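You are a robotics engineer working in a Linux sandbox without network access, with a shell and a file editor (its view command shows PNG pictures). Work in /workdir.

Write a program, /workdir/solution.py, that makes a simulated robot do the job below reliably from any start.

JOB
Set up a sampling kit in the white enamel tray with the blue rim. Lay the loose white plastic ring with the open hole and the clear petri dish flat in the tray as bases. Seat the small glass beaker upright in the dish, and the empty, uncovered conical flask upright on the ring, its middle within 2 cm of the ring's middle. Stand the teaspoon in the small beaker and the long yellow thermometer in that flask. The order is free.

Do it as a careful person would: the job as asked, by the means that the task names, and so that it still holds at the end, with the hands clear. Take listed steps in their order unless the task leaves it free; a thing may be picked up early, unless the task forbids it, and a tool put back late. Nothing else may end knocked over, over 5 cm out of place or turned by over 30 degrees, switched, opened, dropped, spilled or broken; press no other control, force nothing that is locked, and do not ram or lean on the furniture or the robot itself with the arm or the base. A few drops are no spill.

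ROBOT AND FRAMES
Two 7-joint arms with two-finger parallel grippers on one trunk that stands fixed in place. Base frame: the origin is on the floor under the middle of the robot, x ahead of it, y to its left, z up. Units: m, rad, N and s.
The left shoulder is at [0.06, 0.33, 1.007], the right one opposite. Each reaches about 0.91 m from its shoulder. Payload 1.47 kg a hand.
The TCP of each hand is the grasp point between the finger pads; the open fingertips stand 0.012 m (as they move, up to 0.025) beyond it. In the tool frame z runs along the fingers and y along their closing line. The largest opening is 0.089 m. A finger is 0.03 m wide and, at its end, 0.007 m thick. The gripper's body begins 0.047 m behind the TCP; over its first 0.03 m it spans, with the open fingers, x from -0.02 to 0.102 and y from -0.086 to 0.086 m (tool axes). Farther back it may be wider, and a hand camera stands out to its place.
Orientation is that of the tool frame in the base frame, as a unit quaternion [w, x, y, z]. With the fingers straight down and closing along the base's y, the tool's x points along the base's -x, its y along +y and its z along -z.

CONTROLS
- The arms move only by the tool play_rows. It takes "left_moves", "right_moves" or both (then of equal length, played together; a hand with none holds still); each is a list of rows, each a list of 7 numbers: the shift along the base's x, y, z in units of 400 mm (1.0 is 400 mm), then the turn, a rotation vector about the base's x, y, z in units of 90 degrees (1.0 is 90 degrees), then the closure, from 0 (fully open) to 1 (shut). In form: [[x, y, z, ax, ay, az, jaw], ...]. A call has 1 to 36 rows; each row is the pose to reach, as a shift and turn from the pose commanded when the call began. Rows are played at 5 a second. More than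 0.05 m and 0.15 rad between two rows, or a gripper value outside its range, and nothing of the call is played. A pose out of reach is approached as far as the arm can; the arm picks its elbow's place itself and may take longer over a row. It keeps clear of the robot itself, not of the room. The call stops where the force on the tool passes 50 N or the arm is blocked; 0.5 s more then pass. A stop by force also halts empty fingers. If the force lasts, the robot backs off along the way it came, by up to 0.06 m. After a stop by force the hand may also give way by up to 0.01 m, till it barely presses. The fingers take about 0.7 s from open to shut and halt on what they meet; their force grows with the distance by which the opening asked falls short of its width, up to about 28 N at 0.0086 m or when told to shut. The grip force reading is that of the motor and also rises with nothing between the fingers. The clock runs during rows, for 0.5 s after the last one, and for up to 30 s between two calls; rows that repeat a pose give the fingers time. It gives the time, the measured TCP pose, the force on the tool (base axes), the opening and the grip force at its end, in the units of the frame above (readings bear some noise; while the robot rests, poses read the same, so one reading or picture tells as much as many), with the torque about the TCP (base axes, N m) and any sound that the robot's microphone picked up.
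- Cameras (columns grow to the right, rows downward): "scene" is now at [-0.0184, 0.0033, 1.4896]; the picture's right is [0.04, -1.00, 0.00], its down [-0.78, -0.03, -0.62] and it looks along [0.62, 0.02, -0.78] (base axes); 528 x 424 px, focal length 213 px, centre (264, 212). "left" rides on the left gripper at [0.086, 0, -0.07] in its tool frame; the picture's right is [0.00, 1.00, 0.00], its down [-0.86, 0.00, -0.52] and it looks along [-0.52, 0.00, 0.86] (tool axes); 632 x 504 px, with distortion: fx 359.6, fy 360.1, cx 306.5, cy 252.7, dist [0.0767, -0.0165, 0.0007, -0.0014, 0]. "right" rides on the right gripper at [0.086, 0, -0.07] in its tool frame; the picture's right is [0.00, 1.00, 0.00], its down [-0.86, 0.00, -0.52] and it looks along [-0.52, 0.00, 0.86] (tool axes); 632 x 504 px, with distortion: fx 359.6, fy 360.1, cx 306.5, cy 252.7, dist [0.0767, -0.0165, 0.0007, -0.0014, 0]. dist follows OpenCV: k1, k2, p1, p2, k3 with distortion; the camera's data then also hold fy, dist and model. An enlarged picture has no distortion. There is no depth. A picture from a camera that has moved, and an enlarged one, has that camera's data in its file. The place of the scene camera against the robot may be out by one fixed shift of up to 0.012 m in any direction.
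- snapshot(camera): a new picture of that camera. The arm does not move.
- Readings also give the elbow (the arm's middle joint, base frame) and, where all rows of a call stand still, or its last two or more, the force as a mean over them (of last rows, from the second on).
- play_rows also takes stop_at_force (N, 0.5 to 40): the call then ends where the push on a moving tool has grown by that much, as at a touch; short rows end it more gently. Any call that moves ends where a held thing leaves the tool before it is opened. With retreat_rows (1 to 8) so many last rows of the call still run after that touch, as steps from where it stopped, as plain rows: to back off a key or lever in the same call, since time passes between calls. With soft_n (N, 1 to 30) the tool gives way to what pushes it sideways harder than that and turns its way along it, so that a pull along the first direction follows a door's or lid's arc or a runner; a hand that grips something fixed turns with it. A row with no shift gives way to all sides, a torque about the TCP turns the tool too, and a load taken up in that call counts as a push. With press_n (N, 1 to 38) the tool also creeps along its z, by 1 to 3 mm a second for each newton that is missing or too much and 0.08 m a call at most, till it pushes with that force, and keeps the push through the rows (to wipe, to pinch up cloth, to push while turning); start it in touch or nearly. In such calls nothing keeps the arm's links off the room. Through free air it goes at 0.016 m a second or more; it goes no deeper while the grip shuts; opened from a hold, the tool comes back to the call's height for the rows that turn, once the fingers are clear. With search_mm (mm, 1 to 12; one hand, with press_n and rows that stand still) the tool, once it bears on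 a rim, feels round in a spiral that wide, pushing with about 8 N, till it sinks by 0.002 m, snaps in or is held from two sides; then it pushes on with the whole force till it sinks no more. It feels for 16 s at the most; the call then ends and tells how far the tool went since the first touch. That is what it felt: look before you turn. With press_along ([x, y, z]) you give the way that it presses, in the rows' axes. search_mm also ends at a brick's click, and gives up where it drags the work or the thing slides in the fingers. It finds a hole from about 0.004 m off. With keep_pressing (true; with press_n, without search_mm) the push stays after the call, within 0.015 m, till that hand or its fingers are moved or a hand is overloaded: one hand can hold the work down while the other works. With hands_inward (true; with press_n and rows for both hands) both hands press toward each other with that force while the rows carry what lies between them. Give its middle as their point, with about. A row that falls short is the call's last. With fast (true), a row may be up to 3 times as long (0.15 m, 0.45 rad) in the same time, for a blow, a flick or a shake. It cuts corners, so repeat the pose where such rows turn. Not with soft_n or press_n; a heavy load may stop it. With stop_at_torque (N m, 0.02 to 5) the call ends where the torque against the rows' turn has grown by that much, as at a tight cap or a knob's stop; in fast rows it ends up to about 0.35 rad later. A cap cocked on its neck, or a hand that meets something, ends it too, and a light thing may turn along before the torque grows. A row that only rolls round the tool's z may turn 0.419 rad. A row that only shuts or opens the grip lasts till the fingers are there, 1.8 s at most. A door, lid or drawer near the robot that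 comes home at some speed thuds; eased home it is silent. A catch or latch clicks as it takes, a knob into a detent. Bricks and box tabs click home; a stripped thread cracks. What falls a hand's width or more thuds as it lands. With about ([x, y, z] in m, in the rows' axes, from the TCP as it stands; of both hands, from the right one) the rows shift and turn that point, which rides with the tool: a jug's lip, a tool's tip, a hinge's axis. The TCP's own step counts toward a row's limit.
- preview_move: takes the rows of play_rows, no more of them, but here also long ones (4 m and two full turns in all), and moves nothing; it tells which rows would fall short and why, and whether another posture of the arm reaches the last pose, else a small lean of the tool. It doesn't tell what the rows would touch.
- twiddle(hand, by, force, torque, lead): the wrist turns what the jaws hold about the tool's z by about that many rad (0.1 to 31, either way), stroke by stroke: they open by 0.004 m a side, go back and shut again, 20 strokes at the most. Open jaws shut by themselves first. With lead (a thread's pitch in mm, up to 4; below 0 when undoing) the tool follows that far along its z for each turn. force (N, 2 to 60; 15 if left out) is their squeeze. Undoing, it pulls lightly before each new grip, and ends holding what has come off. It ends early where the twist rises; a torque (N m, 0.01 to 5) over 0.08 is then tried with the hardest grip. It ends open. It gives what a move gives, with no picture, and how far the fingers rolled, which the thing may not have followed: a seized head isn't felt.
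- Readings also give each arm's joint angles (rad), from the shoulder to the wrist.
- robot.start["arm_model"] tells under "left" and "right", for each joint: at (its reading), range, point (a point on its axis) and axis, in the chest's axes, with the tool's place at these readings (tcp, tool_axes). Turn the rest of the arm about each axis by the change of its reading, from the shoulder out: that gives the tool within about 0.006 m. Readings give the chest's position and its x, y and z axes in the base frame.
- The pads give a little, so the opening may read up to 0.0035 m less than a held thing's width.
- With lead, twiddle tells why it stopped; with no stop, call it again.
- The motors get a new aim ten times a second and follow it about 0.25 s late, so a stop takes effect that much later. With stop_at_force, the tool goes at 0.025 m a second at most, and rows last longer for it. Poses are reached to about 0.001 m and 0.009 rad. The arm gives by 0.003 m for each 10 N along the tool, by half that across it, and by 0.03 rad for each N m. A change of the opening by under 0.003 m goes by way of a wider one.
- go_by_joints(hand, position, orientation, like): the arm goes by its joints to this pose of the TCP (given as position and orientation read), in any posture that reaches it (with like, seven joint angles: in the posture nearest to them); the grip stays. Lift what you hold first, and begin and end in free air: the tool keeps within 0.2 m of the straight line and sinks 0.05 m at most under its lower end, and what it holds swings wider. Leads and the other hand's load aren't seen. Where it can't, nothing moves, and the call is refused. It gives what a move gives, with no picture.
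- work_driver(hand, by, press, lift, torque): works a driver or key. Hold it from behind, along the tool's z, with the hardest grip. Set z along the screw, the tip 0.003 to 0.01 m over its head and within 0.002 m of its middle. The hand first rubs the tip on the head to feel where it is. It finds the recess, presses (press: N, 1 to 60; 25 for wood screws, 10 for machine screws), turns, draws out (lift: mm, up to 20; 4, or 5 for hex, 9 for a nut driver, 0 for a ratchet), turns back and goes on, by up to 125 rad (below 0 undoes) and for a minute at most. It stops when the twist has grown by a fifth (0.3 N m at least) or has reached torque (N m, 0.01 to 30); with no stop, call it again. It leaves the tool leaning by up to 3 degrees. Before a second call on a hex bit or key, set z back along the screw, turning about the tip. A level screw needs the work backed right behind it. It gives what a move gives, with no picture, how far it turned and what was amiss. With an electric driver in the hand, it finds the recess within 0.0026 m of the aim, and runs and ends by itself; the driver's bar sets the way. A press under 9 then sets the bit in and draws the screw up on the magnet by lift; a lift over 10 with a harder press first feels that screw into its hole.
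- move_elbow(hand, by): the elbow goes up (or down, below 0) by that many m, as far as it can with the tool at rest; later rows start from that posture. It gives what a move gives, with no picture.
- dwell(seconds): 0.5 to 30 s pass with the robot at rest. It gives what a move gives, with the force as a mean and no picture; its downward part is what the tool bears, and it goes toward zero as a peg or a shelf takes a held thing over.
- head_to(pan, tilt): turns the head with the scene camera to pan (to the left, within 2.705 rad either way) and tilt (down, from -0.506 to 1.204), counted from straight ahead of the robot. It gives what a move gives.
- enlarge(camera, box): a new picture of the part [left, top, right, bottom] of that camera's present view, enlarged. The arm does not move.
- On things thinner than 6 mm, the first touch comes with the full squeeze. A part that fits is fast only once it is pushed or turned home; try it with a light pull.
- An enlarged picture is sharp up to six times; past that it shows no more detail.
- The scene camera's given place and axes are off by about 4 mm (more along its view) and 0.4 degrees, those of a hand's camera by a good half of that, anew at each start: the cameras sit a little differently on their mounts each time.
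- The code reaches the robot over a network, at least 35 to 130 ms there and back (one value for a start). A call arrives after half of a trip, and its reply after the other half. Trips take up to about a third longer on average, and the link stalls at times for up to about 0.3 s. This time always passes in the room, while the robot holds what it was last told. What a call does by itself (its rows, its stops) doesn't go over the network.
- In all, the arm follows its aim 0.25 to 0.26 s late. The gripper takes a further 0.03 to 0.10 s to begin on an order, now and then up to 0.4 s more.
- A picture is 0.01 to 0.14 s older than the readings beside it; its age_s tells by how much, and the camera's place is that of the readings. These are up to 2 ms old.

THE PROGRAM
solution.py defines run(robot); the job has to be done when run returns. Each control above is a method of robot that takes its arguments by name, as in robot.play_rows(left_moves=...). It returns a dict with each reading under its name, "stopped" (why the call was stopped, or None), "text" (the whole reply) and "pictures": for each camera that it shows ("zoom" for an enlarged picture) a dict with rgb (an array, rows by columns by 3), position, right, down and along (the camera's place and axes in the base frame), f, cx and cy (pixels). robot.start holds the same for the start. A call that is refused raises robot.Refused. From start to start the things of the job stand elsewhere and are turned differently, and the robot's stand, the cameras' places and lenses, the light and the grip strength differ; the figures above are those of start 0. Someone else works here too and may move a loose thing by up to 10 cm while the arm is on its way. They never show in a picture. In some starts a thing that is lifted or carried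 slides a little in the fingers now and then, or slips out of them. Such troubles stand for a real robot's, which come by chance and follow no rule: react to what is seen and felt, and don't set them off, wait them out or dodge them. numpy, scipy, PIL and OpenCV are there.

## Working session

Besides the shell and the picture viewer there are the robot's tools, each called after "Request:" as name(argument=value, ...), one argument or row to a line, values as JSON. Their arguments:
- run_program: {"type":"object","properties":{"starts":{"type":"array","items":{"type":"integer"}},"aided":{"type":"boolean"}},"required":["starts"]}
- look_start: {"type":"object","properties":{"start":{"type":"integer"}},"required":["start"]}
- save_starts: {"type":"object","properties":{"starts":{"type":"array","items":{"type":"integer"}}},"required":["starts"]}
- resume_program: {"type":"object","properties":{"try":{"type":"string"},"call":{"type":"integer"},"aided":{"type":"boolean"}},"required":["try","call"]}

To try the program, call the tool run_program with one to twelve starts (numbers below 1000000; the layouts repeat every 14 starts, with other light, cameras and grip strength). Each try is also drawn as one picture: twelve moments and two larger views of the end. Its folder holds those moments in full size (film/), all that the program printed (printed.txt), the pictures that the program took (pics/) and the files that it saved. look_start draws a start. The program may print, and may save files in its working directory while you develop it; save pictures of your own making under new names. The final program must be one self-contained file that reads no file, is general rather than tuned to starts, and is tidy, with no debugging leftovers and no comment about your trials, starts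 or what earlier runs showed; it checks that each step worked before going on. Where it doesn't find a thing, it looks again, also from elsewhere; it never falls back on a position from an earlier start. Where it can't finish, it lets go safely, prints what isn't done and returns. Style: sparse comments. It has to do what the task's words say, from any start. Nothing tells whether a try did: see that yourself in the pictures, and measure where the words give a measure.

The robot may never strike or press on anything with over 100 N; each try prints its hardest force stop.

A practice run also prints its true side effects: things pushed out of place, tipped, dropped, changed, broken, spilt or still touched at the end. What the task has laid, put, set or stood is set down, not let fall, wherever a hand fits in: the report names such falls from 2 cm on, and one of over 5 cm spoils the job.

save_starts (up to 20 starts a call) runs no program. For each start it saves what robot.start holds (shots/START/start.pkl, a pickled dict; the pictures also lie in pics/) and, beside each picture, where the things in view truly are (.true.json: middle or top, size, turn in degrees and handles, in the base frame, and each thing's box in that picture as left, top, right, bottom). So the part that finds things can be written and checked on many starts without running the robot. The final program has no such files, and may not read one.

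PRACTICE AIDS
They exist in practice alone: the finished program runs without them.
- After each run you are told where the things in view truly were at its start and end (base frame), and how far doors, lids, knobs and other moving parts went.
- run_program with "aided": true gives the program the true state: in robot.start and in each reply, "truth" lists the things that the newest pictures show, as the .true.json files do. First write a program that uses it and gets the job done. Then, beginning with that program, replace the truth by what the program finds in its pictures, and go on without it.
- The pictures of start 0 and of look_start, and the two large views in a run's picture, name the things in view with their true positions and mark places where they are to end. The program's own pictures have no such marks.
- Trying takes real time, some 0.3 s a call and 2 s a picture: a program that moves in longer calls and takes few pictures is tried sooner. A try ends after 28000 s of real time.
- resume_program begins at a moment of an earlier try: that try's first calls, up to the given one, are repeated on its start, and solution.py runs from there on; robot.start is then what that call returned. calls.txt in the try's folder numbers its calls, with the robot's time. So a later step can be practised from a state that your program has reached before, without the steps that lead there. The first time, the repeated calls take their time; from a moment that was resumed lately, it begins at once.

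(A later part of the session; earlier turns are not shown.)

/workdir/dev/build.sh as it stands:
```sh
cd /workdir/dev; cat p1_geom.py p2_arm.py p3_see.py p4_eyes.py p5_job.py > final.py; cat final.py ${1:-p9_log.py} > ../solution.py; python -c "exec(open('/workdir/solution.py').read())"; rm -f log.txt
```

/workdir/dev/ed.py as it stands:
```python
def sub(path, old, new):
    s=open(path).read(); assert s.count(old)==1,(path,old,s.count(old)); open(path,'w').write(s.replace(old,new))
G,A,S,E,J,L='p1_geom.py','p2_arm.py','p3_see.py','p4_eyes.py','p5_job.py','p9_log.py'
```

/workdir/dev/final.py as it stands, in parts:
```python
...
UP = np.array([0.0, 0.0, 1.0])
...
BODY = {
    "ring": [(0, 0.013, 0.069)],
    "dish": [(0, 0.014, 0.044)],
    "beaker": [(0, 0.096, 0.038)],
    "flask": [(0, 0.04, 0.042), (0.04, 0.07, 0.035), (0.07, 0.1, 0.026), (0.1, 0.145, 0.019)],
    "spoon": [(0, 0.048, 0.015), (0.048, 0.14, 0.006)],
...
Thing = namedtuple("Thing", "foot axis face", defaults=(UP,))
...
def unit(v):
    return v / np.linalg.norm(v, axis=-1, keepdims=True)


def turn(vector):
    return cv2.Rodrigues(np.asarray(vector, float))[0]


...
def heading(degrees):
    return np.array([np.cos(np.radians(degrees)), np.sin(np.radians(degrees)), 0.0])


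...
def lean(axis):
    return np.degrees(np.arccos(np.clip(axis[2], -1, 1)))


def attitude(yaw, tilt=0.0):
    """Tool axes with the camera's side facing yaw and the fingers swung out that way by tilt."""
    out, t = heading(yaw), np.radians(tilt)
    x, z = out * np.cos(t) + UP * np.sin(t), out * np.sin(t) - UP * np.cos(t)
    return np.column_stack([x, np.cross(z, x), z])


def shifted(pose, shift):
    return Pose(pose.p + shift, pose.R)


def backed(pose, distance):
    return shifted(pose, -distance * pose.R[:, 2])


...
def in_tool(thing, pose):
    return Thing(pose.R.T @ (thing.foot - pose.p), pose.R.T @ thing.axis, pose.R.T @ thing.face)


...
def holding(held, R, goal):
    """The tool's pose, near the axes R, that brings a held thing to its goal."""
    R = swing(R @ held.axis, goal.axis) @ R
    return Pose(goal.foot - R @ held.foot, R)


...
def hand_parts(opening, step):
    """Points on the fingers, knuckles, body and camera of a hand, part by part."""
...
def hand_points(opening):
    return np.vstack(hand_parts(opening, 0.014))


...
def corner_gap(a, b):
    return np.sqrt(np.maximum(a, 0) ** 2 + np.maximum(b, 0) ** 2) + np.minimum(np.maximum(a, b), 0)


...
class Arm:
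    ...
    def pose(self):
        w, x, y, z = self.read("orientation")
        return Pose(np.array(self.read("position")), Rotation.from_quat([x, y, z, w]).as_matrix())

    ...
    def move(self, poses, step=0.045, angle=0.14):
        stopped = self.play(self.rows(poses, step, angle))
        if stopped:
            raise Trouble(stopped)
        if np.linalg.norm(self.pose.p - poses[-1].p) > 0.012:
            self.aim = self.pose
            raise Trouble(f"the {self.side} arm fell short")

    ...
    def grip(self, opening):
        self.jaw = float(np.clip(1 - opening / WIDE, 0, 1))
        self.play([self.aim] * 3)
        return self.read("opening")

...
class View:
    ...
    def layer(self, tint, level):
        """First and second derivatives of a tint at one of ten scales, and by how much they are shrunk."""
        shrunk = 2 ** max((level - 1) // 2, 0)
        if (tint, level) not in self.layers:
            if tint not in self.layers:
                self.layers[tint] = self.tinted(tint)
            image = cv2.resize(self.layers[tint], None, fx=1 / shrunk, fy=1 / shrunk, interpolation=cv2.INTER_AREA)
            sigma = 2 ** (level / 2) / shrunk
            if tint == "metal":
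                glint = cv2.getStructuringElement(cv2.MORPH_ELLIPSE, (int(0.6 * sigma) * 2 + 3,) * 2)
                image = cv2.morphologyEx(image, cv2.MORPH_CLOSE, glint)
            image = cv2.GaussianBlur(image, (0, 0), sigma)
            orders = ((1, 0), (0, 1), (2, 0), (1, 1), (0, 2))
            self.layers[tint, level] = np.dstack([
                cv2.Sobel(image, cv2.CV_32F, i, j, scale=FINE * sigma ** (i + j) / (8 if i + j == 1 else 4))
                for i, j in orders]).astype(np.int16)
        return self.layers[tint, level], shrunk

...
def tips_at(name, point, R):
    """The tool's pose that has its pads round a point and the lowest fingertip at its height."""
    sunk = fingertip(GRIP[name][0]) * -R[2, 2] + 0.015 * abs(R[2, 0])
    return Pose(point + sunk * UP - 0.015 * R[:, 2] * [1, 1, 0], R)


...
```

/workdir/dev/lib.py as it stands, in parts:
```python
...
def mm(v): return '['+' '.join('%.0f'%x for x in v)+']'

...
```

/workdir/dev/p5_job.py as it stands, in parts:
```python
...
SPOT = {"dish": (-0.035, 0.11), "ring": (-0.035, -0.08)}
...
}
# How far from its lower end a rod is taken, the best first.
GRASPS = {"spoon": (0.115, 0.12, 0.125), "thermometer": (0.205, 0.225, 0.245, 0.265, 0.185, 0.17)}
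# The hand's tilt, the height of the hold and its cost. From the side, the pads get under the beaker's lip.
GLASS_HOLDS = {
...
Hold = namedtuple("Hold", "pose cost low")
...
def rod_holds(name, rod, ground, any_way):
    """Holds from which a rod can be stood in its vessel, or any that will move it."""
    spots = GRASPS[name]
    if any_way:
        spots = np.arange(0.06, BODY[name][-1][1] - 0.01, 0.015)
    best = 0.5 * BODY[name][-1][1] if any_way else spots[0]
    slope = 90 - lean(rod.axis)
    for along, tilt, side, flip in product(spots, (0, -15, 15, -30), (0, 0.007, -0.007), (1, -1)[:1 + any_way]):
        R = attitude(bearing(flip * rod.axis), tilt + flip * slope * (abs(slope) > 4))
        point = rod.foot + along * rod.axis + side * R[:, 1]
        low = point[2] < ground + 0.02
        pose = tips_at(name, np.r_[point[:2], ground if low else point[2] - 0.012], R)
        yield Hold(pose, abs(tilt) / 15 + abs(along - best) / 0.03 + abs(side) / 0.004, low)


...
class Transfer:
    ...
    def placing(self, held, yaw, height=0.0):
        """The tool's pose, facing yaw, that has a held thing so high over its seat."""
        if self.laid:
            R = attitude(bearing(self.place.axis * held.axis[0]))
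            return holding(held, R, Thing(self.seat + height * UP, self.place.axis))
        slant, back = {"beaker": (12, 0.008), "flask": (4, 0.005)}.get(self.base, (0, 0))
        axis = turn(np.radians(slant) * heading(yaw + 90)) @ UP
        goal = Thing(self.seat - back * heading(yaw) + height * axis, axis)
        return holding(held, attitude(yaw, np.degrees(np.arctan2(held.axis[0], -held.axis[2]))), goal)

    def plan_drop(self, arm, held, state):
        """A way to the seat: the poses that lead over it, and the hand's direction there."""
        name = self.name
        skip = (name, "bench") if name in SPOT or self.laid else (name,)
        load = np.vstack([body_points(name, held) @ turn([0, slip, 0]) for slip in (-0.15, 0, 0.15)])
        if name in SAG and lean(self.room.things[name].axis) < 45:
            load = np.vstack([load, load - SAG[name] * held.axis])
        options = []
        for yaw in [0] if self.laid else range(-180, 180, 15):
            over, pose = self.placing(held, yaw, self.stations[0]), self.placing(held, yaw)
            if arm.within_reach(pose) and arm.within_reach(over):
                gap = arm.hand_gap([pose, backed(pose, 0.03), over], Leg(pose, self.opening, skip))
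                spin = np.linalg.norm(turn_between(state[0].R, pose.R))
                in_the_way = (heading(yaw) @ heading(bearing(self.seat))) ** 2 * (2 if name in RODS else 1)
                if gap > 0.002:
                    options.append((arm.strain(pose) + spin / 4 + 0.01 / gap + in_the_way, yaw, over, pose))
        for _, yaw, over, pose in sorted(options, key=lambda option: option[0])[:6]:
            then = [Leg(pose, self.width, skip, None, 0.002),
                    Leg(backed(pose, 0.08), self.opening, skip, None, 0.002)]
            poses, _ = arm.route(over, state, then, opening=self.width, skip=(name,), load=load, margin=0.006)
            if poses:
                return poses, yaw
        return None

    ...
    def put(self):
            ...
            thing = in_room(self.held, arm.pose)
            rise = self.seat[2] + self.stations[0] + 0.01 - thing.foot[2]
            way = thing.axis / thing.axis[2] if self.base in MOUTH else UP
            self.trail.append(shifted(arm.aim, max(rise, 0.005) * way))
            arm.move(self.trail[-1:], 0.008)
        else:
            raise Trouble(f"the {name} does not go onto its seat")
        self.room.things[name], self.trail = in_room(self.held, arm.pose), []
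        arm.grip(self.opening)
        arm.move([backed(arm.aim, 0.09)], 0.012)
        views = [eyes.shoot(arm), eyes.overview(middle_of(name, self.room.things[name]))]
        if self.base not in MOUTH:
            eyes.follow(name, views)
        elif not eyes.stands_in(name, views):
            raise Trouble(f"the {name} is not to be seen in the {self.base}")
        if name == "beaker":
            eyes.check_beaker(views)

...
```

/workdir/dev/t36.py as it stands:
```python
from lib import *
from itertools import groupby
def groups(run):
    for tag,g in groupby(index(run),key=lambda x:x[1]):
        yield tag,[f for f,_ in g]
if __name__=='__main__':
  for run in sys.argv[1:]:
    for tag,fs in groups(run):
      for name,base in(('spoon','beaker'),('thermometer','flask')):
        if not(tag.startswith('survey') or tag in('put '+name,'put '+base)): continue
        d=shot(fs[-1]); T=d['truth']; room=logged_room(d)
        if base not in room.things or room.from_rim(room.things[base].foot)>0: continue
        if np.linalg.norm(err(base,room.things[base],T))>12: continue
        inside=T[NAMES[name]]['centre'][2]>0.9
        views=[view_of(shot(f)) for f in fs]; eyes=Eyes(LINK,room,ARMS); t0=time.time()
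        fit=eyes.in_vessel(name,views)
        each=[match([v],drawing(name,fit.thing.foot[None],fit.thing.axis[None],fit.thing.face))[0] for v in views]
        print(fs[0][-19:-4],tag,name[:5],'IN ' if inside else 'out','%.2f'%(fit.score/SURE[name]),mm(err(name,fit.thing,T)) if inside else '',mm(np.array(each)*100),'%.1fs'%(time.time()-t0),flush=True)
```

```bash
cd /workdir/dev; export OMP_NUM_THREADS=1; python - <<'E'
from ed import *
sub(S,'''            image = cv2.resize(self.layers[tint], None, fx=1 / shrunk, fy=1 / shrunk, interpolation=cv2.INTER_AREA)
            sigma = 2 ** (level / 2) / shrunk
            if tint == "metal":
                glint = cv2.getStructuringElement(cv2.MORPH_ELLIPSE, (int(0.6 * sigma) * 2 + 3,) * 2)
                image = cv2.morphologyEx(image, cv2.MORPH_CLOSE, glint)
''','''            image, sigma = self.layers[tint], 2 ** (level / 2) / shrunk
            if tint == "metal":
                glint = cv2.getStructuringElement(cv2.MORPH_ELLIPSE, (int(0.6 * sigma * shrunk) * 2 + 3,) * 2)
                image = cv2.morphologyEx(image, cv2.MORPH_CLOSE, glint)
            image = cv2.resize(image, None, fx=1 / shrunk, fy=1 / shrunk, interpolation=cv2.INTER_AREA)
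''')
E
cat > t50.py <<'E'
from lib import *
ang=np.linspace(0,2*np.pi,180)
def clearance(pose,op):
    pts=pose.p+PTS[op]@pose.R.T; r=np.hypot(pts[:,0],pts[:,1]); h=pts[:,2]
    return min(corner_gap(np.abs(r-0.0345)-0.001,h-0.094).min(),corner_gap(np.abs(r-0.0365)-0.0018,np.abs(h-0.094)-0.002).min())
PTS={op:np.vstack(hand_parts(op,0.002)[:2]+hand_parts(op,0.002)[3:5]+[hand_points(op)]) for op in (0.008,0.016,0.022,0.03)}
ax=unit(np.array([1,0,-0.0286])); rod=Thing(np.array([0,0,0.008]),ax)
for along,tilt in ((0.09,-20),(0.09,-25),(0.092,-25),(0.092,-30),(0.093,-35),(0.105,-15),(0.115,0)):
    R=attitude(0,tilt); pose=tips_at('spoon',np.array([along,0,0]),R); held=in_tool(rod,pose); print(along,tilt)
    for slant in (0,6,12,18,24):
        row=[]
        for back in np.arange(-0.018,0.0181,0.002):
            axis=turn(np.radians(slant)*heading(90))@UP; goal=Thing(np.array([-back,0,0.003]),axis)
            p=holding(held,attitude(0,np.degrees(np.arctan2(held.axis[0],-held.axis[2]))),goal)
            row.append((clearance(p,0.016),back,p))
        c,back,p=max(row,key=lambda x:x[0]); print('   slant',slant,'back %.3f'%back,[round(clearance(p,op)*1000,1) for op in PTS],'tcp',mm(p.p*1000))
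E
python t50.py
```

```text
0.09 -20
   slant 0 back -0.014 [np.float64(-1.7), np.float64(-1.2), np.float64(-1.4), np.float64(-1.2)] tcp [-9 0 98]
   slant 6 back -0.018 [np.float64(0.9), np.float64(-0.0), np.float64(-0.9), np.float64(-1.4)] tcp [5 -0 99]
   slant 12 back -0.006 [np.float64(2.9), np.float64(1.2), np.float64(0.3), np.float64(-1.2)] tcp [3 -0 100]
   slant 18 back 0.008 [np.float64(3.3), np.float64(1.5), np.float64(0.0), np.float64(-1.8)] tcp [-1 -0 100]
   slant 24 back 0.018 [np.float64(3.0), np.float64(1.2), np.float64(-0.3), np.float64(-1.5)] tcp [-1 -0 99]
0.09 -25
   slant 0 back 0.012 [np.float64(-1.3), np.float64(-1.1), np.float64(-1.4), np.float64(-1.2)] tcp [-35 0 99]
   slant 6 back -0.016 [np.float64(3.2), np.float64(1.5), np.float64(0.0), np.float64(-1.4)] tcp [3 -0 101]
   slant 12 back -0.004 [np.float64(4.3), np.float64(2.7), np.float64(1.4), np.float64(-0.9)] tcp [1 -0 101]
   slant 18 back 0.008 [np.float64(4.2), np.float64(2.5), np.float64(1.2), np.float64(-0.9)] tcp [-1 -0 101]
   slant 24 back 0.018 [np.float64(3.4), np.float64(1.6), np.float64(0.1), np.float64(-1.0)] tcp [-0 -0 100]
0.092 -25
   slant 0 back -0.008 [np.float64(-1.8), np.float64(-1.0), np.float64(-1.7), np.float64(-1.5)] tcp [-16 0 101]
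   slant 6 back -0.016 [np.float64(4.3), np.float64(2.6), np.float64(1.3), np.float64(-0.5)] tcp [3 -0 103]
   slant 12 back -0.002 [np.float64(5.6), np.float64(3.7), np.float64(1.8), np.float64(-0.5)] tcp [-1 -0 103]
   slant 18 back 0.010 [np.float64(6.0), np.float64(3.7), np.float64(1.8), np.float64(-0.6)] tcp [-2 -0 103]
   slant 24 back 0.018 [np.float64(2.7), np.float64(0.9), np.float64(0.3), np.float64(-1.5)] tcp [0 -0 102]
0.092 -30
   slant 0 back -0.018 [np.float64(-0.0), np.float64(-1.1), np.float64(-1.7), np.float64(-1.5)] tcp [-6 0 102]
   slant 6 back -0.014 [np.float64(6.0), np.float64(4.2), np.float64(2.6), np.float64(-0.1)] tcp [1 -0 104]
   slant 12 back -0.002 [np.float64(6.2), np.float64(4.6), np.float64(3.2), np.float64(0.2)] tcp [-1 -0 105]
   slant 18 back 0.010 [np.float64(5.8), np.float64(4.2), np.float64(2.7), np.float64(-0.1)] tcp [-2 -0 104]
   slant 24 back 0.018 [np.float64(3.1), np.float64(1.3), np.float64(-0.2), np.float64(-1.1)] tcp [1 -0 103]
0.093 -35
   slant 0 back -0.018 [np.float64(2.9), np.float64(1.2), np.float64(-0.2), np.float64(-1.5)] tcp [-6 0 104]
   slant 6 back -0.012 [np.float64(7.5), np.float64(5.6), np.float64(3.6), np.float64(0.4)] tcp [-1 -0 106]
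   slant 12 back -0.000 [np.float64(7.3), np.float64(5.8), np.float64(3.7), np.float64(0.6)] tcp [-2 -0 107]
   slant 18 back 0.012 [np.float64(7.2), np.float64(5.4), np.float64(3.3), np.float64(1.4)] tcp [-3 -0 106]
   slant 24 back 0.018 [np.float64(3.2), np.float64(1.4), np.float64(-0.1), np.float64(-1.0)] tcp [1 -0 105]
0.105 -15
   slant 0 back -0.018 [np.float64(4.3), np.float64(3.5), np.float64(2.7), np.float64(1.2)] tcp [-5 0 111]
   slant 6 back -0.012 [np.float64(9.4), np.float64(7.9), np.float64(6.1), np.float64(3.6)] tcp [1 -0 113]
   slant 12 back -0.000 [np.float64(11.2), np.float64(9.1), np.float64(7.3), np.float64(4.6)] tcp [0 -0 114]
   slant 18 back 0.012 [np.float64(11.6), np.float64(9.5), np.float64(7.2), np.float64(4.6)] tcp [-0 -0 113]
   slant 24 back 0.018 [np.float64(6.2), np.float64(4.7), np.float64(3.3), np.float64(1.5)] tcp [5 -0 111]
0.115 0
   slant 0 back 0.018 [np.float64(5.5), np.float64(5.5), np.float64(5.7), np.float64(6.4)] tcp [-38 0 117]
   slant 6 back -0.008 [np.float64(9.1), np.float64(8.8), np.float64(7.7), np.float64(6.6)] tcp [0 -0 119]
   slant 12 back 0.008 [np.float64(11.1), np.float64(10.4), np.float64(9.7), np.float64(7.5)] tcp [-4 -0 119]
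   slant 18 back 0.018 [np.float64(12.4), np.float64(10.3), np.float64(8.4), np.float64(5.8)] tcp [-2 -0 118]
   slant 24 back -0.018 [np.float64(5.5), np.float64(5.6), np.float64(5.9), np.float64(6.4)] tcp [46 -0 116]
```

```bash
cd /workdir/dev; export OMP_NUM_THREADS=1; cp p5_job.py p5_v16.py; python - <<'E'
from ed import *
sub(J,'''# How far from its lower end a rod is taken, the best first.
GRASPS = {"spoon": (0.115, 0.12, 0.125), "thermometer": (0.205, 0.225, 0.245, 0.265, 0.185, 0.17)}
''','''# How far from its lower end a rod is taken, the hand's tilt, and the cost.
# Near its neck the spoon's handle stands high enough to get well between the pads.
ROD_HOLDS = {
    "spoon": [(0.091, -28, 0), (0.091, -21, 0.8), (0.104, -12, 2.5), (0.11, 0, 3.5), (0.12, 0, 4.5), (0.12, 15, 5.5)],
    "thermometer": [(along, tilt, abs(along - 0.205) / 0.03 + abs(tilt) / 15)
                    for along in (0.17, 0.185, 0.205, 0.225, 0.245, 0.265) for tilt in (0, -15, 15, -30)],
}
''')
sub(J,'''    spots = GRASPS[name]
    if any_way:
        spots = np.arange(0.06, BODY[name][-1][1] - 0.01, 0.015)
    best = 0.5 * BODY[name][-1][1] if any_way else spots[0]
    slope = 90 - lean(rod.axis)
    for along, tilt, side, flip in product(spots, (0, -15, 15, -30), (0, 0.007, -0.007), (1, -1)[:1 + any_way]):
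''','''    holds, length, slope = ROD_HOLDS[name], BODY[name][-1][1], 90 - lean(rod.axis)
    if any_way:
        holds = [(along, tilt, abs(along - length / 2) / 0.03 + abs(tilt) / 15)
                 for along in np.arange(0.06, length - 0.01, 0.015) for tilt in (0, -15, 15, -30)]
    for (along, tilt, cost), side, flip in product(holds, (0, 0.007, -0.007), (1, -1)[:1 + any_way]):
''')
sub(J,"yield Hold(pose, abs(tilt) / 15 + abs(along - best) / 0.03 + abs(side) / 0.004, low)","yield Hold(pose, cost + abs(side) / 0.004, low)")
sub(J,'''        slant, back = {"beaker": (12, 0.008), "flask": (4, 0.005)}.get(self.base, (0, 0))
        axis = turn(np.radians(slant) * heading(yaw + 90)) @ UP
        goal = Thing(self.seat - back * heading(yaw) + height * axis, axis)
        return holding(held, attitude(yaw, np.degrees(np.arctan2(held.axis[0], -held.axis[2]))), goal)
''','''        slant, back = {"beaker": (14, 0), "flask": (4, 0.005)}.get(self.base, (0, 0))
        axis = turn(np.radians(slant) * heading(yaw + 90)) @ UP
        R = attitude(yaw, np.degrees(np.arctan2(held.axis[0], -held.axis[2])))
        pose = holding(held, R, Thing(self.seat, axis))
        if self.base == "beaker":
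            # The fingertips dip into the middle of the mouth.
            back = np.clip((pose.p - self.seat) @ heading(yaw) + 0.001, -0.012, 0.015)
        return shifted(pose, height * axis - back * heading(yaw))
''')
sub(J,'''        skip = (name, "bench") if name in SPOT or self.laid else (name,)
        load''','''        skip = (name,) + {None: ("bench",), "beaker": ("beaker",)}.get(self.base, ())
        load''')
sub(J,'''        arm.grip(self.opening)
        arm.move([backed(arm.aim, 0.09)], 0.012)''','''        arm.grip(0.018 if self.base == "beaker" else self.opening)
        arm.move([backed(arm.aim, 0.09)], 0.012)''')
E
grep -n "GRASPS" p5_job.py t4*.py t35.py; cat t42.py; sed -n '/def __init__(self, eyes, name/,/self.drop, self.trail/p' p5_job.py
```

```text
from lib import *
def homed(job):
    for a in job.arms:
        a.link.reading[a.side+'_joint angles']=a.posture; a.link.reading[a.side+'_position']=a.home.p
        x,y,z,w=Rotation.from_matrix(a.home.R).as_quat(); a.link.reading[a.side+'_orientation']=[w,x,y,z]; a.aim=a.pose
if __name__=='__main__':
  name=sys.argv[1]
  for run in sys.argv[2:]:
    f=[f for f,t in index(run) if t=='ready '+name][0]
    job,d=setup(f[len('/workdir/runs/'):-4]); homed(job); t0=time.time()
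    tr=Transfer(job.eyes,name); p=tr.plan()
    print(run,mm(job.room.things[name].foot*1000),mm(tr.seat*1000),p and f"{p[0].side} yaw {bearing(p[1].pose.R[:,0]):.0f} tilt {180-lean(p[1].pose.R[:,2]):.0f} n {len(p[2])} drop yaw {tr.drop[1]} n {len(tr.drop[0])} strain {p[0].strain(p[1].pose):.1f} {p[0].strain(tr.drop[0][-1]):.1f}",'%.1fs'%(time.time()-t0),flush=True)
    def __init__(self, eyes, name, place=None):
        self.eyes, self.room, self.name, self.place = eyes, eyes.room, name, place
        self.base = BASE[name] if place is None else None
        self.laid = name in RODS and place is not None
        self.stations = (0.055,) if self.laid else STATIONS[name]
        self.lift = (0.055 + SAG.get(name, 0)) * UP
        self.opening, _, self.width = GRIP[name]
        self.arm, self.origin, self.grasped, self.held = None, None, None, None
        self.drop, self.trail, self.aside = None, [], np.zeros(3)
```

```bash
cd /workdir/dev; export OMP_NUM_THREADS=1; python - <<'E'
from ed import *
sub(J,'''        skip = (name,) + {None: ("bench",), "beaker": ("beaker",)}.get(self.base, ())
''','''        skip = (name, "bench") if name in SPOT or self.laid else (name,)
        if self.base == "beaker":
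            skip += (self.base,)
''')
E
python t42.py spoon 013_start{10,11,12,13} 014_start{28,29,30,31,32,33,34,35,36,37} 015_start{38,40,43,44}; (python t36.py 015_start28 015_start39 015_start43 014_start33 | grep spoon)
```

```text
013_start10 [364 145 863] [454 378 861] left yaw 1 tilt 28 n 1 drop yaw -60 n 3 strain 0.1 0.4 1.0s
013_start11 [338 94 862] [430 325 861] left yaw 0 tilt 28 n 1 drop yaw -75 n 3 strain 0.1 0.5 1.0s
013_start12 [378 144 862] [471 376 860] left yaw 0 tilt 28 n 1 drop yaw -60 n 3 strain 0.1 0.4 1.0s
013_start13 [429 119 862] [519 353 861] left yaw 0 tilt 28 n 1 drop yaw -60 n 3 strain 0.1 0.4 1.0s
014_start28 [379 139 861] [467 373 860] left yaw 0 tilt 28 n 1 drop yaw -60 n 3 strain 0.1 0.4 1.0s
014_start29 [429 194 862] [516 425 860] left yaw -0 tilt 28 n 1 drop yaw -45 n 3 strain 0.0 0.3 0.9s
014_start30 [378 84 859] [469 312 858] left yaw -0 tilt 28 n 1 drop yaw -75 n 3 strain 0.1 0.5 1.2s
014_start31 [429 179 862] [522 411 860] left yaw 0 tilt 28 n 1 drop yaw -45 n 3 strain 0.0 0.3 1.0s
014_start32 [347 44 863] [436 276 861] left yaw 0 tilt 28 n 1 drop yaw -75 n 3 strain 0.1 0.4 1.0s
014_start33 [388 94 863] [480 327 861] left yaw -0 tilt 28 n 1 drop yaw -75 n 3 strain 0.1 0.5 1.0s
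014_start34 [378 200 861] [465 431 859] left yaw 0 tilt 28 n 1 drop yaw -60 n 3 strain 0.0 0.5 0.9s
014_start35 [378 94 863] [468 326 861] left yaw 0 tilt 28 n 1 drop yaw -75 n 3 strain 0.1 0.5 1.0s
014_start36 [348 143 862] [442 379 860] left yaw 0 tilt 28 n 1 drop yaw -60 n 3 strain 0.1 0.4 1.0s
014_start37 [428 172 862] [518 402 861] left yaw -0 tilt 28 n 1 drop yaw -60 n 3 strain 0.0 0.4 0.9s
015_start38 [365 144 863] [452 376 861] left yaw 1 tilt 28 n 1 drop yaw -60 n 3 strain 0.1 0.4 0.9s
015_start40 [377 142 862] [465 374 860] left yaw 1 tilt 28 n 1 drop yaw -60 n 3 strain 0.1 0.4 0.9s
015_start43 [430 194 864] [516 425 863] left yaw 1 tilt 28 n 1 drop yaw -45 n 3 strain 0.0 0.3 0.8s
015_start44 [376 83 861] [466 313 859] left yaw -0 tilt 28 n 1 drop yaw -75 n 3 strain 0.1 0.5 1.0s
015_start28/060 put beaker spoon out 0.67  [38 11] 3.5s
015_start28/077 survey 2 spoon out 0.41  [4 0 0 -3 33 33] 9.0s
015_start28/100 survey 3 spoon out 0.57  [0 0 0 17 18 21] 8.7s
015_start28/142 put spoon spoon IN  0.94 [1 4 -2] [40 39] 5.0s
015_start28/222 survey 4 spoon IN  0.74 [1 6 -9] [27 0 0 9 41 38 0] 8.7s
015_start39/060 put beaker spoon out 0.56  [38 11] 4.9s
015_start39/138 survey 2 spoon out 0.44  [1 0 0 3 13 16] 9.8s
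015_start39/175 put spoon spoon IN  0.99 [-2 -1 -1] [41 38] 5.0s
015_start39/251 survey 3 spoon IN  0.63 [-3 3 -7] [25 0 0 -2 28 41 0] 8.9s
015_start43/070 put beaker spoon out 0.52  [33 -9] 5.1s
015_start43/105 put spoon spoon IN  1.01 [-2 -4 2] [38 41] 4.8s
015_start43/182 survey 2 spoon IN  0.76 [-5 2 -3] [26 0 0 22 28 32 0] 8.9s
014_start33/059 put beaker spoon out 0.62  [48 11] 4.6s
014_start33/092 put spoon spoon IN  0.95 [-4 3 4] [38 39] 4.6s
014_start33/171 survey 2 spoon IN  0.63 [13 -5 -0] [-2 0 3 0 49 45 0] 9.9s
```

```bash
cd /workdir/dev; sh build.sh; cat lg.sh
```

```text
# lg.sh run range [width] [grep]
sed -n "$2" /workdir/runs/$1/log.txt | grep -E "${4:-.}" | sed 's/ F \[[^]]*\]//; s/snapshot //; s/  */ /g; s/, /,/g' | cut -c1-${3:-200}
```

Request:
run_program(
  starts=[49,50,51,52],
  aided=true,
)

```text
start 49: the program ran to its end; ended at 406 s after 177 calls; force stops 0; side effects: none; picture: runs/019_start49/film.png
truly, at the start (base frame, m): bath ring middle [0.44, -0.061, 0.856], turned 180.0 degrees; enamel tray top [0.501, 0.214, 0.853], turned 180.0 degrees; petri dish middle [0.6, -0.061, 0.857], turned 180.0 degrees; small beaker middle [0.525, -0.214, 0.898], turned 178.0 degrees; conical flask middle [0.643, -0.235, 0.922], turned 83.0 degrees; teaspoon middle [0.448, 0.094, 0.861], turned 180.0 degrees; lab thermometer middle [0.59, 0.219, 0.859], turned -90.0 degrees; enamel tray middle [0.501, 0.214, 0.868], turned 180.0 degrees
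truly, at the end (base frame, m): bath ring middle [0.464, 0.133, 0.86], turned -167.0 degrees; enamel tray top [0.501, 0.214, 0.853], turned 180.0 degrees; petri dish middle [0.466, 0.324, 0.861], turned -154.0 degrees; small beaker middle [0.467, 0.324, 0.906], turned -167.0 degrees; conical flask middle [0.464, 0.135, 0.939], turned -172.0 degrees; teaspoon middle [0.477, 0.305, 0.928], turned 107.0 degrees; lab thermometer middle [0.464, 0.125, 1.02], turned -94.0 degrees; paper cover middle [0.404, -0.604, 1.013], turned -177.0 degrees; paper cover middle [0.524, -0.525, 1.009], turned -157.0 degrees; paper cover middle [0.521, -0.655, 1.009], turned -156.0 degrees; large wort flask middle [0.404, -0.604, 0.938], turned -177.0 degrees; large water flask middle [0.524, -0.525, 0.938], turned -157.0 degrees; paper cover middle [0.627, -0.525, 0.98], turned -177.0 degrees; paper cover middle [0.522, -0.77, 1.01], turned -177.0 degrees; large water flask middle [0.521, -0.655, 0.938], turned -156.0 degrees; small water flask middle [0.627, -0.525, 0.921], turned -177.0 degrees
truly, parts that move: eyewash dust cap turns from 0 (shut) to 110 (open) degrees: -0 at the start, -0 to -0 on the way, -0 at the end; eyewash lever turns from 0 (shut) to 16 (open) degrees: 0 at the start, 0 to 0 on the way, 0 at the end; tools drawer slides from 0 (shut) to 360 (open) mm: 0 at the start, 0 to 0 on the way, 0 at the end
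calls 177 cpu 160

start 50: the program ran to its end; ended at 711 s after 299 calls; force stops 0; side effects: none; picture: runs/019_start50/film.png
truly, at the start (base frame, m): bath ring middle [0.411, -0.01, 0.856], turned 180.0 degrees; enamel tray top [0.472, 0.265, 0.853], turned 180.0 degrees; petri dish middle [0.54, 0.002, 0.857], turned -1.0 degrees; small beaker middle [0.54, -0.16, 0.898], turned -132.0 degrees; conical flask middle [0.691, -0.126, 0.922], turned -26.0 degrees; teaspoon middle [0.419, 0.145, 0.861], turned 180.0 degrees; lab thermometer middle [0.561, 0.27, 0.859], turned -90.0 degrees; paper cover middle [0.524, -0.425, 1.009], turned -157.0 degrees; paper cover middle [0.404, -0.504, 1.013], turned -177.0 degrees; enamel tray middle [0.472, 0.265, 0.868], turned 180.0 degrees; eyewash dust cap middle [0.757, -0.055, 1.102], turned to -0.0 degrees (shut 0.0, open 110.0); large water flask middle [0.524, -0.425, 0.938], turned -157.0 degrees; paper cover middle [0.627, -0.425, 0.98], turned -177.0 degrees
truly, at the end (base frame, m): bath ring middle [0.436, 0.185, 0.86], turned -135.0 degrees; enamel tray top [0.472, 0.265, 0.853], turned 180.0 degrees; petri dish middle [0.438, 0.36, 0.861], turned 0.0 degrees; small beaker middle [0.439, 0.361, 0.906], turned -115.0 degrees; conical flask middle [0.437, 0.188, 0.939], turned 79.0 degrees; teaspoon middle [0.448, 0.341, 0.93], turned 132.0 degrees; lab thermometer middle [0.435, 0.177, 1.02], turned -93.0 degrees; paper cover middle [0.404, -0.504, 1.013], turned -177.0 degrees; paper cover middle [0.521, -0.555, 1.009], turned -156.0 degrees; paper cover middle [0.524, -0.425, 1.009], turned -157.0 degrees; paper cover middle [0.522, -0.67, 1.01], turned -177.0 degrees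; large wort flask middle [0.404, -0.504, 0.938], turned -177.0 degrees; large water flask middle [0.521, -0.555, 0.938], turned -156.0 degrees; large water flask middle [0.524, -0.425, 0.938], turned -157.0 degrees; paper cover middle [0.627, -0.425, 0.98], turned -177.0 degrees; large wort flask middle [0.522, -0.67, 0.938], turned -177.0 degrees
truly, parts that move: eyewash dust cap turns from 0 (shut) to 110 (open) degrees: -0 at the start, -0 to -0 on the way, -0 at the end; eyewash lever turns from 0 (shut) to 16 (open) degrees: 0 at the start, 0 to 0 on the way, 0 at the end; first bench drawer slides from 0 (shut) to 360 (open) mm: 68 at the start, 68 to 68 on the way, 68 at the end; tools drawer slides from 0 (shut) to 360 (open) mm: 0 at the start, 0 to 0 on the way, 0 at the end; soap pump slides from 0 (shut) to 13 (open) mm: -0 at the start, -0 to -0 on the way, -0 at the end; right tap knob turns from 0 (shut) to 120 (open) degrees: 0 at the start, 0 to 0 on the way, 0 at the end
Looking again: a thing slipped out of the left hand
Looking again: a thing slipped out of the left hand
Looking again: no arm can bring the beaker to its place
calls 299 cpu 309

start 51: the program ran to its end; ended at 425 s after 189 calls; force stops 0; side effects: none; picture: runs/019_start51/film.png
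truly, at the start (base frame, m): bath ring middle [0.468, 0.003, 0.856], turned -1.0 degrees; enamel tray top [0.551, 0.292, 0.853], turned 180.0 degrees; petri dish middle [0.631, 0.021, 0.857], turned 104.0 degrees; small beaker middle [0.446, -0.217, 0.898], turned 65.0 degrees; conical flask middle [0.607, -0.13, 0.922], turned -5.0 degrees; teaspoon middle [0.498, 0.172, 0.861], turned 180.0 degrees; lab thermometer middle [0.64, 0.297, 0.859], turned -90.0 degrees; paper cover middle [0.574, -0.475, 1.009], turned -157.0 degrees
truly, at the end (base frame, m): bath ring middle [0.514, 0.212, 0.86], turned 0.0 degrees; enamel tray top [0.551, 0.292, 0.853], turned 180.0 degrees; petri dish middle [0.516, 0.402, 0.861], turned 119.0 degrees; small beaker middle [0.517, 0.402, 0.906], turned 94.0 degrees; conical flask middle [0.514, 0.213, 0.939], turned 84.0 degrees; teaspoon middle [0.523, 0.395, 0.923], turned 142.0 degrees; lab thermometer middle [0.519, 0.203, 1.02], turned -53.0 degrees; paper cover middle [0.454, -0.554, 1.013], turned -177.0 degrees; paper cover middle [0.574, -0.475, 1.009], turned -157.0 degrees; paper cover middle [0.571, -0.605, 1.009], turned -156.0 degrees; large wort flask middle [0.454, -0.554, 0.938], turned -177.0 degrees; paper cover middle [0.572, -0.72, 1.01], turned -177.0 degrees; large water flask middle [0.574, -0.475, 0.938], turned -157.0 degrees; large water flask middle [0.571, -0.605, 0.938], turned -156.0 degrees; paper cover middle [0.677, -0.475, 0.98], turned -177.0 degrees; large wort flask middle [0.572, -0.72, 0.938], turned -177.0 degrees
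truly, parts that move: eyewash dust cap turns from 0 (shut) to 110 (open) degrees: -0 at the start, -0 to -0 on the way, -0 at the end; eyewash lever turns from 0 (shut) to 16 (open) degrees: 0 at the start, 0 to 0 on the way, 0 at the end; tools drawer slides from 0 (shut) to 360 (open) mm: 0 at the start, 0 to 0 on the way, 0 at the end; first bench drawer slides from 0 (shut) to 360 (open) mm: 68 at the start, 68 to 68 on the way, 68 at the end; right tap knob turns from 0 (shut) to 120 (open) degrees: 0 at the start, 0 to 0 on the way, 0 at the end
calls 189 cpu 169

start 52: the program ran to its end; ended at 632 s after 261 calls; force stops 0; side effects: none; picture: runs/019_start52/film.png
truly, at the start (base frame, m): bath ring middle [0.426, -0.01, 0.856], turned 180.0 degrees; enamel tray top [0.487, 0.265, 0.853], turned 180.0 degrees; petri dish middle [0.577, -0.035, 0.857], turned 84.0 degrees; small beaker middle [0.455, -0.164, 0.898], turned 100.0 degrees; conical flask middle [0.66, -0.165, 0.922], turned 162.0 degrees; teaspoon middle [0.434, 0.145, 0.861], turned 180.0 degrees; lab thermometer middle [0.576, 0.27, 0.859], turned -90.0 degrees
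truly, at the end (base frame, m): bath ring middle [0.455, 0.188, 0.86], turned 177.0 degrees; enamel tray top [0.487, 0.265, 0.853], turned 180.0 degrees; petri dish middle [0.454, 0.376, 0.861], turned 174.0 degrees; small beaker middle [0.455, 0.377, 0.906], turned 115.0 degrees; conical flask middle [0.452, 0.18, 0.939], turned -39.0 degrees; teaspoon middle [0.47, 0.361, 0.929], turned 123.0 degrees; lab thermometer middle [0.452, 0.169, 1.02], turned -94.0 degrees; paper cover middle [0.454, -0.504, 1.013], turned -177.0 degrees; paper cover middle [0.571, -0.555, 1.009], turned -156.0 degrees; paper cover middle [0.574, -0.425, 1.009], turned -157.0 degrees; large wort flask middle [0.454, -0.504, 0.938], turned -177.0 degrees; paper cover middle [0.572, -0.67, 1.01], turned -177.0 degrees; large water flask middle [0.571, -0.555, 0.938], turned -156.0 degrees; large water flask middle [0.574, -0.425, 0.938], turned -157.0 degrees; paper cover middle [0.677, -0.425, 0.98], turned -177.0 degrees; large wort flask middle [0.572, -0.67, 0.938], turned -177.0 degrees
truly, parts that move: eyewash dust cap turns from 0 (shut) to 110 (open) degrees: -0 at the start, -0 to -0 on the way, -0 at the end; eyewash lever turns from 0 (shut) to 16 (open) degrees: 0 at the start, 0 to 0 on the way, 0 at the end; soap pump slides from 0 (shut) to 13 (open) mm: -0 at the start, -0 to -0 on the way, -0 at the end; tools drawer slides from 0 (shut) to 360 (open) mm: 0 at the start, 0 to 0 on the way, 0 at the end; first bench drawer slides from 0 (shut) to 360 (open) mm: 68 at the start, 68 to 68 on the way, 68 at the end
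Looking again: a thing slipped out of the left hand
Looking again: the thermometer is not to be seen in the hand
calls 261 cpu 262
```

```bash
cd /workdir/dev; sh lg.sh 019_start50 '1,$p' 170 'TROUBLE|plan|lower|askew|STOP a|left the|thud|check_b|in_hand|survey .* \| \[|\[.(beaker|dish|teaspoon|flask|ring|thermometer)' | head -90
```

```text
 check_beaker lean 0.0 0.0s
 plan dish left yaw -30 tilt 0 n 1 1.5s
24 87.9 l 3 [0.5195,-0.0352,0.881] open 0.0068 ['dish [0.539,0.0,0.857] y-2 t0 z0.85']
25 89.4 l 5 [0.5191,-0.0342,0.9367] open 0.0068 ['dish [0.539,0.001,0.913] y-2 t0 z0.906']
26 93.8 l 18 [0.4156,0.3374,0.9398] open 0.0068 ['dish [0.436,0.373,0.916] y-2 t0 z0.909']
 in_hand dish 0.60 [0.436 0.373 0.916] lean 1 err [1,0,0] 2.4s
29 97.3 l 2 [0.4162,0.3399,0.9391] open 0.0068 ['dish [0.437,0.375,0.915] y-1 t1 z0.907']
30 99.9 l 10 sf [0.4159,0.34,0.9023] open 0.0068 ['dish [0.436,0.375,0.878] y-2 t1 z0.87']
 in_hand dish 0.58 [0.437 0.375 0.878] lean 1 err [1,0,0] 2.2s
34 107.3 l 36 sf [0.4149,0.3393,0.8861] open 0.0068 STOP row 19 (left hand): touch ['dish [0.436,0.374,0.862] y-2 t2 z0.854']
 lower dish True yaw -30 above 0.0018 4.9s
35 108.7 l 3 [0.4149,0.3393,0.8861] open 0.026 ['dish [0.436,0.374,0.861] y-2 t0 z0.854']
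 plan beaker left yaw -90 tilt 60 n 1 1.6s
46 130.1 l 8 [0.5411,-0.1538,0.9976] open 0.0698 ['beaker [0.541,-0.161,0.978] y-132 t0 z0.93']
47 136.0 l 25 [0.4344,0.3799,0.9992] open 0.0698 ['beaker [0.436,0.373,0.98] y-117 t0 z0.931']
 in_hand beaker 0.57 [0.436 0.372 0.981] lean 0 err [0,-1,1] 2.8s
50 140.8 l 1 [0.4343,0.3814,0.999] open 0.0698 ['beaker [0.436,0.375,0.979] y-117 t0 z0.931']
51 144.4 l 15 sf [0.4353,0.3819,0.9411] open 0.0698 ['beaker [0.437,0.375,0.921] y-117 t0 z0.873']
 in_hand beaker 0.63 [0.437 0.374 0.923] lean 0 err [0,-1,1] 2.8s
55 153.3 l 36 sf [0.4355,0.3824,0.9259] open 0.0698 STOP row 17 (left hand): touch ['beaker [0.437,0.376,0.906] y-117 t0 z0.858']
56 157.1 l 16 [0.4355,0.3818,0.928] open 0.0698 ['beaker [0.437,0.375,0.908] y-117 t0 z0.86']
57 158.7 l 16 sf [0.4348,0.3822,0.9258] open 0.0698 STOP row 5 (left hand): touch ['beaker [0.437,0.375,0.906] y-117 t0 z0.858']
 lower beaker True yaw -75 above 0.0023 8.1s
 check_beaker lean 0.0 1.2s
 plan spoon left yaw 0 tilt 28 n 1 0.9s
67 179.2 l 14 sf [0.4487,0.1448,0.8882] open 0.0291 ['teaspoon [0.463,0.218,0.861] y172 t18 z0.85']
 plan spoon left yaw -10 tilt 12 n 3 0.8s
77 194.9 l 3 [0.5046,0.2112,0.8859] open 0.0026 ['teaspoon [0.464,0.218,0.864] y177 t57 z0.845']
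78 196.2 l 5 [0.5041,0.2115,0.9077] open 0.0 STOP row 4 (left hand): the held thing left the tool ['teaspoon [0.461,0.205,0.861] y-179 t18 z0.85']
TROUBLE a thing slipped out of the left hand
 check_beaker lean 0.0 2.8s
 askew spoon 0.56 [0.461 0.205 0.859] lean 93 err [0,0,-2] 16.0s
 plan spoon left yaw 0 tilt 12 n 1 0.9s
100 264.9 l 3 [0.503,0.2039,0.8862] open 0.003 ['teaspoon [0.463,0.204,0.863] y-173 t53 z0.846']
101 266.1 l 5 [0.5014,0.2055,0.9028] open 0.0 STOP row 4 (left hand): the held thing left the tool ['teaspoon [0.462,0.192,0.861] y-168 t18 z0.85']
TROUBLE a thing slipped out of the left hand
 check_beaker lean 0.0 3.1s
 askew spoon 0.51 [0.462 0.192 0.86 ] lean 94 err [0,0,-1] 15.6s
 plan spoon left yaw 10 tilt 12 n 1 0.8s
124 335.6 l 3 [0.5018,0.1993,0.8865] open 0.0026 ['teaspoon [0.464,0.192,0.864] y-162 t63 z0.845']
125 337.2 l 5 [0.5002,0.2006,0.9363] open 0.0022 ['teaspoon [0.463,0.191,0.913] y-159 t79 z0.893']
126 343.5 l 27 [0.4424,0.3488,1.0878] open 0.0022 ['teaspoon [0.444,0.334,1.045] y137 t97 z0.974']
 in_hand spoon 0.36 [0.446 0.328 1.049] lean 13 err [2,-6,4] 1.2s
129 346.8 l 2 [0.4461,0.3499,1.0852] open 0.0022 ['teaspoon [0.446,0.336,1.042] y138 t98 z0.971']
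130 350.6 l 16 sf [0.4424,0.3634,1.0254] open 0.0022 ['teaspoon [0.442,0.35,0.982] y138 t98 z0.911']
 in_hand spoon 0.25 [0.444 0.35 0.986] lean 15 err [2,0,4] 1.2s
133 354.0 l 3 [0.4397,0.3635,1.0248] open 0.0022 ['teaspoon [0.442,0.35,0.982] y131 t96 z0.911']
134 356.7 l 11 sf [0.4376,0.3725,0.9853] open 0.0022 ['teaspoon [0.44,0.359,0.942] y131 t96 z0.871']
 in_hand spoon 0.24 [0.438 0.365 0.942] lean 22 err [-2,6,0] 1.1s
137 360.8 l 7 [0.4368,0.3723,0.9877] open 0.0022 ['teaspoon [0.441,0.354,0.947] y133 t95 z0.875']
 in_hand spoon 0.34 [0.445 0.352 0.932] lean 6 err [4,-2,-15] 1.1s
 lower spoon False yaw -75 above 0.0012 8.7s
140 368.2 l 23 [0.423,0.3717,1.1175] open 0.0022 ['teaspoon [0.427,0.353,1.076] y133 t94 z1.005']
141 369.7 l 4 [0.4465,0.3497,1.1056] open 0.0022 ['teaspoon [0.444,0.341,1.061] y131 t98 z0.992']
 in_hand spoon 0.28 [0.441 0.346 1.065] lean 30 err [-3,5,4] 1.2s
 lower spoon False yaw -75 above 0.1437 2.0s
144 372.5 l 1 [0.448,0.3464,1.1098] open 0.0022 ['teaspoon [0.446,0.338,1.065] y131 t98 z0.997']
145 374.1 l 4 [0.4478,0.352,1.0839] open 0.0022 ['teaspoon [0.453,0.335,1.042] y123 t93 z0.971']
 in_hand spoon 0.32 [0.455 0.331 1.037] lean 6 err [2,-4,-5] 1.1s
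148 378.3 l 8 [0.4489,0.3528,1.0955] open 0.0022 ['teaspoon [0.451,0.341,1.052] y125 t95 z0.981']
 in_hand spoon 0.27 [0.444 0.346 1.057] lean 23 err [-7,5,5] 1.2s
151 382.8 l 8 [0.4508,0.3524,1.0836] open 0.0022 ['teaspoon [0.456,0.336,1.042] y122 t93 z0.971']
 in_hand spoon 0.30 [0.459 0.33 1.049] lean 6 err [3,-6,7] 1.1s
154 387.1 l 8 [0.4501,0.3543,1.0836] open 0.0022 ['teaspoon [0.452,0.343,1.04] y125 t95 z0.969']
 lower spoon False yaw -75 above 0.1168 6.3s
155 388.2 l 3 [0.451,0.3507,1.098] open 0.0022 ['teaspoon [0.453,0.34,1.054] y124 t95 z0.984']
156 389.1 l 1 [0.4442,0.3481,1.0845] open 0.0022 ['teaspoon [0.446,0.337,1.041] y124 t95 z0.97']
 in_hand spoon 0.28 [0.449 0.331 1.042] lean 17 err [3,-6,1] 1.1s
159 392.6 l 4 [0.4419,0.3452,1.0862] open 0.0022 ['teaspoon [0.443,0.331,1.043] y134 t98 z0.972']
 in_hand spoon 0.36 [0.446 0.326 1.046] lean 13 err [3,-6,3] 1.2s
163 399.6 l 16 sf [0.4388,0.3607,1.0261] open 0.0022 ['teaspoon [0.438,0.347,0.983] y137 t99 z0.912']
 in_hand spoon 0.24 [0.438 0.352 0.982] lean 25 err [0,5,-1] 1.2s
166 404.3 l 10 [0.4353,0.3605,1.0288] open 0.0022 ['dish [0.437,0.365,0.861] y0 t0 z0.854','beaker [0.438,0.366,0.906] y-115 t0 z0.858','teaspoon [0.441,0.341,0.988] y128
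 in_hand spoon 0.36 [0.445 0.34 0.975] lean 7 err [4,-1,-13] 1.2s
169 409.6 l 12 [0.4424,0.3536,1.0446] open 0.0022 ['teaspoon [0.442,0.342,1.001] y132 t99 z0.931']
 in_hand spoon 0.28 [0.438 0.348 1.003] lean 24 err [-4,6,2] 1.1s
172 414.1 l 9 [0.4428,0.3529,1.0264] open 0.0022 ['dish [0.438,0.361,0.861] y0 t0 z0.854','beaker [0.439,0.362,0.906] y-115 t0 z0.858','teaspoon [0.447,0.336,0.985] y126 
 lower spoon False yaw -75 above 0.0576 10.8s
173 417.2 l 13 [0.4479,0.3354,1.1005] open 0.0022 ['teaspoon [0.452,0.319,1.059] y126 t94 z0.987']
174 418.3 l 1 [0.447,0.3442,1.0853] open 0.0022 ['teaspoon [0.451,0.327,1.044] y126 t94 z0.972']
 in_hand spoon 0.36 [0.454 0.322 1.047] lean 13 err [2,-6,3] 1.2s
177 422.5 l 7 [0.4504,0.34,1.0809] open 0.0022 ['teaspoon [0.45,0.325,1.038] y141 t101 z0.967']
 in_hand spoon 0.32 [0.453 0.319 1.042] lean 13 err [3,-6,3] 1.1s
180 426.0 l 4 [0.4484,0.3403,1.082] open 0.0022 ['teaspoon [0.45,0.327,1.039] y129 t97 z0.968']
181 429.8 l 16 sf [0.4438,0.3542,1.0221] open 0.0022 ['teaspoon [0.445,0.341,0.979] y129 t97 z0.908']
 in_hand spoon 0.24 [0.445 0.345 0.978] lean 19 err [0,4,-1] 1.0s
184 433.4 l 5 [0.4464,0.3544,1.0253] open 0.0022 ['teaspoon [0.447,0.337,0.983] y145 t101 z0.912']
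 in_hand spoon 0.32 [0.448 0.337 0.97 ] lean 8 err [1,-1,-13] 1.2s
187 437.1 l 5 [0.4454,0.3546,1.0391] open 0.0022 ['teaspoon [0.445,0.342,0.996] y133 t99 z0.925']
 in_hand spoon 0.29 [0.448 0.339 0.995] lean 16 err [2,-3,-1] 1.1s
```

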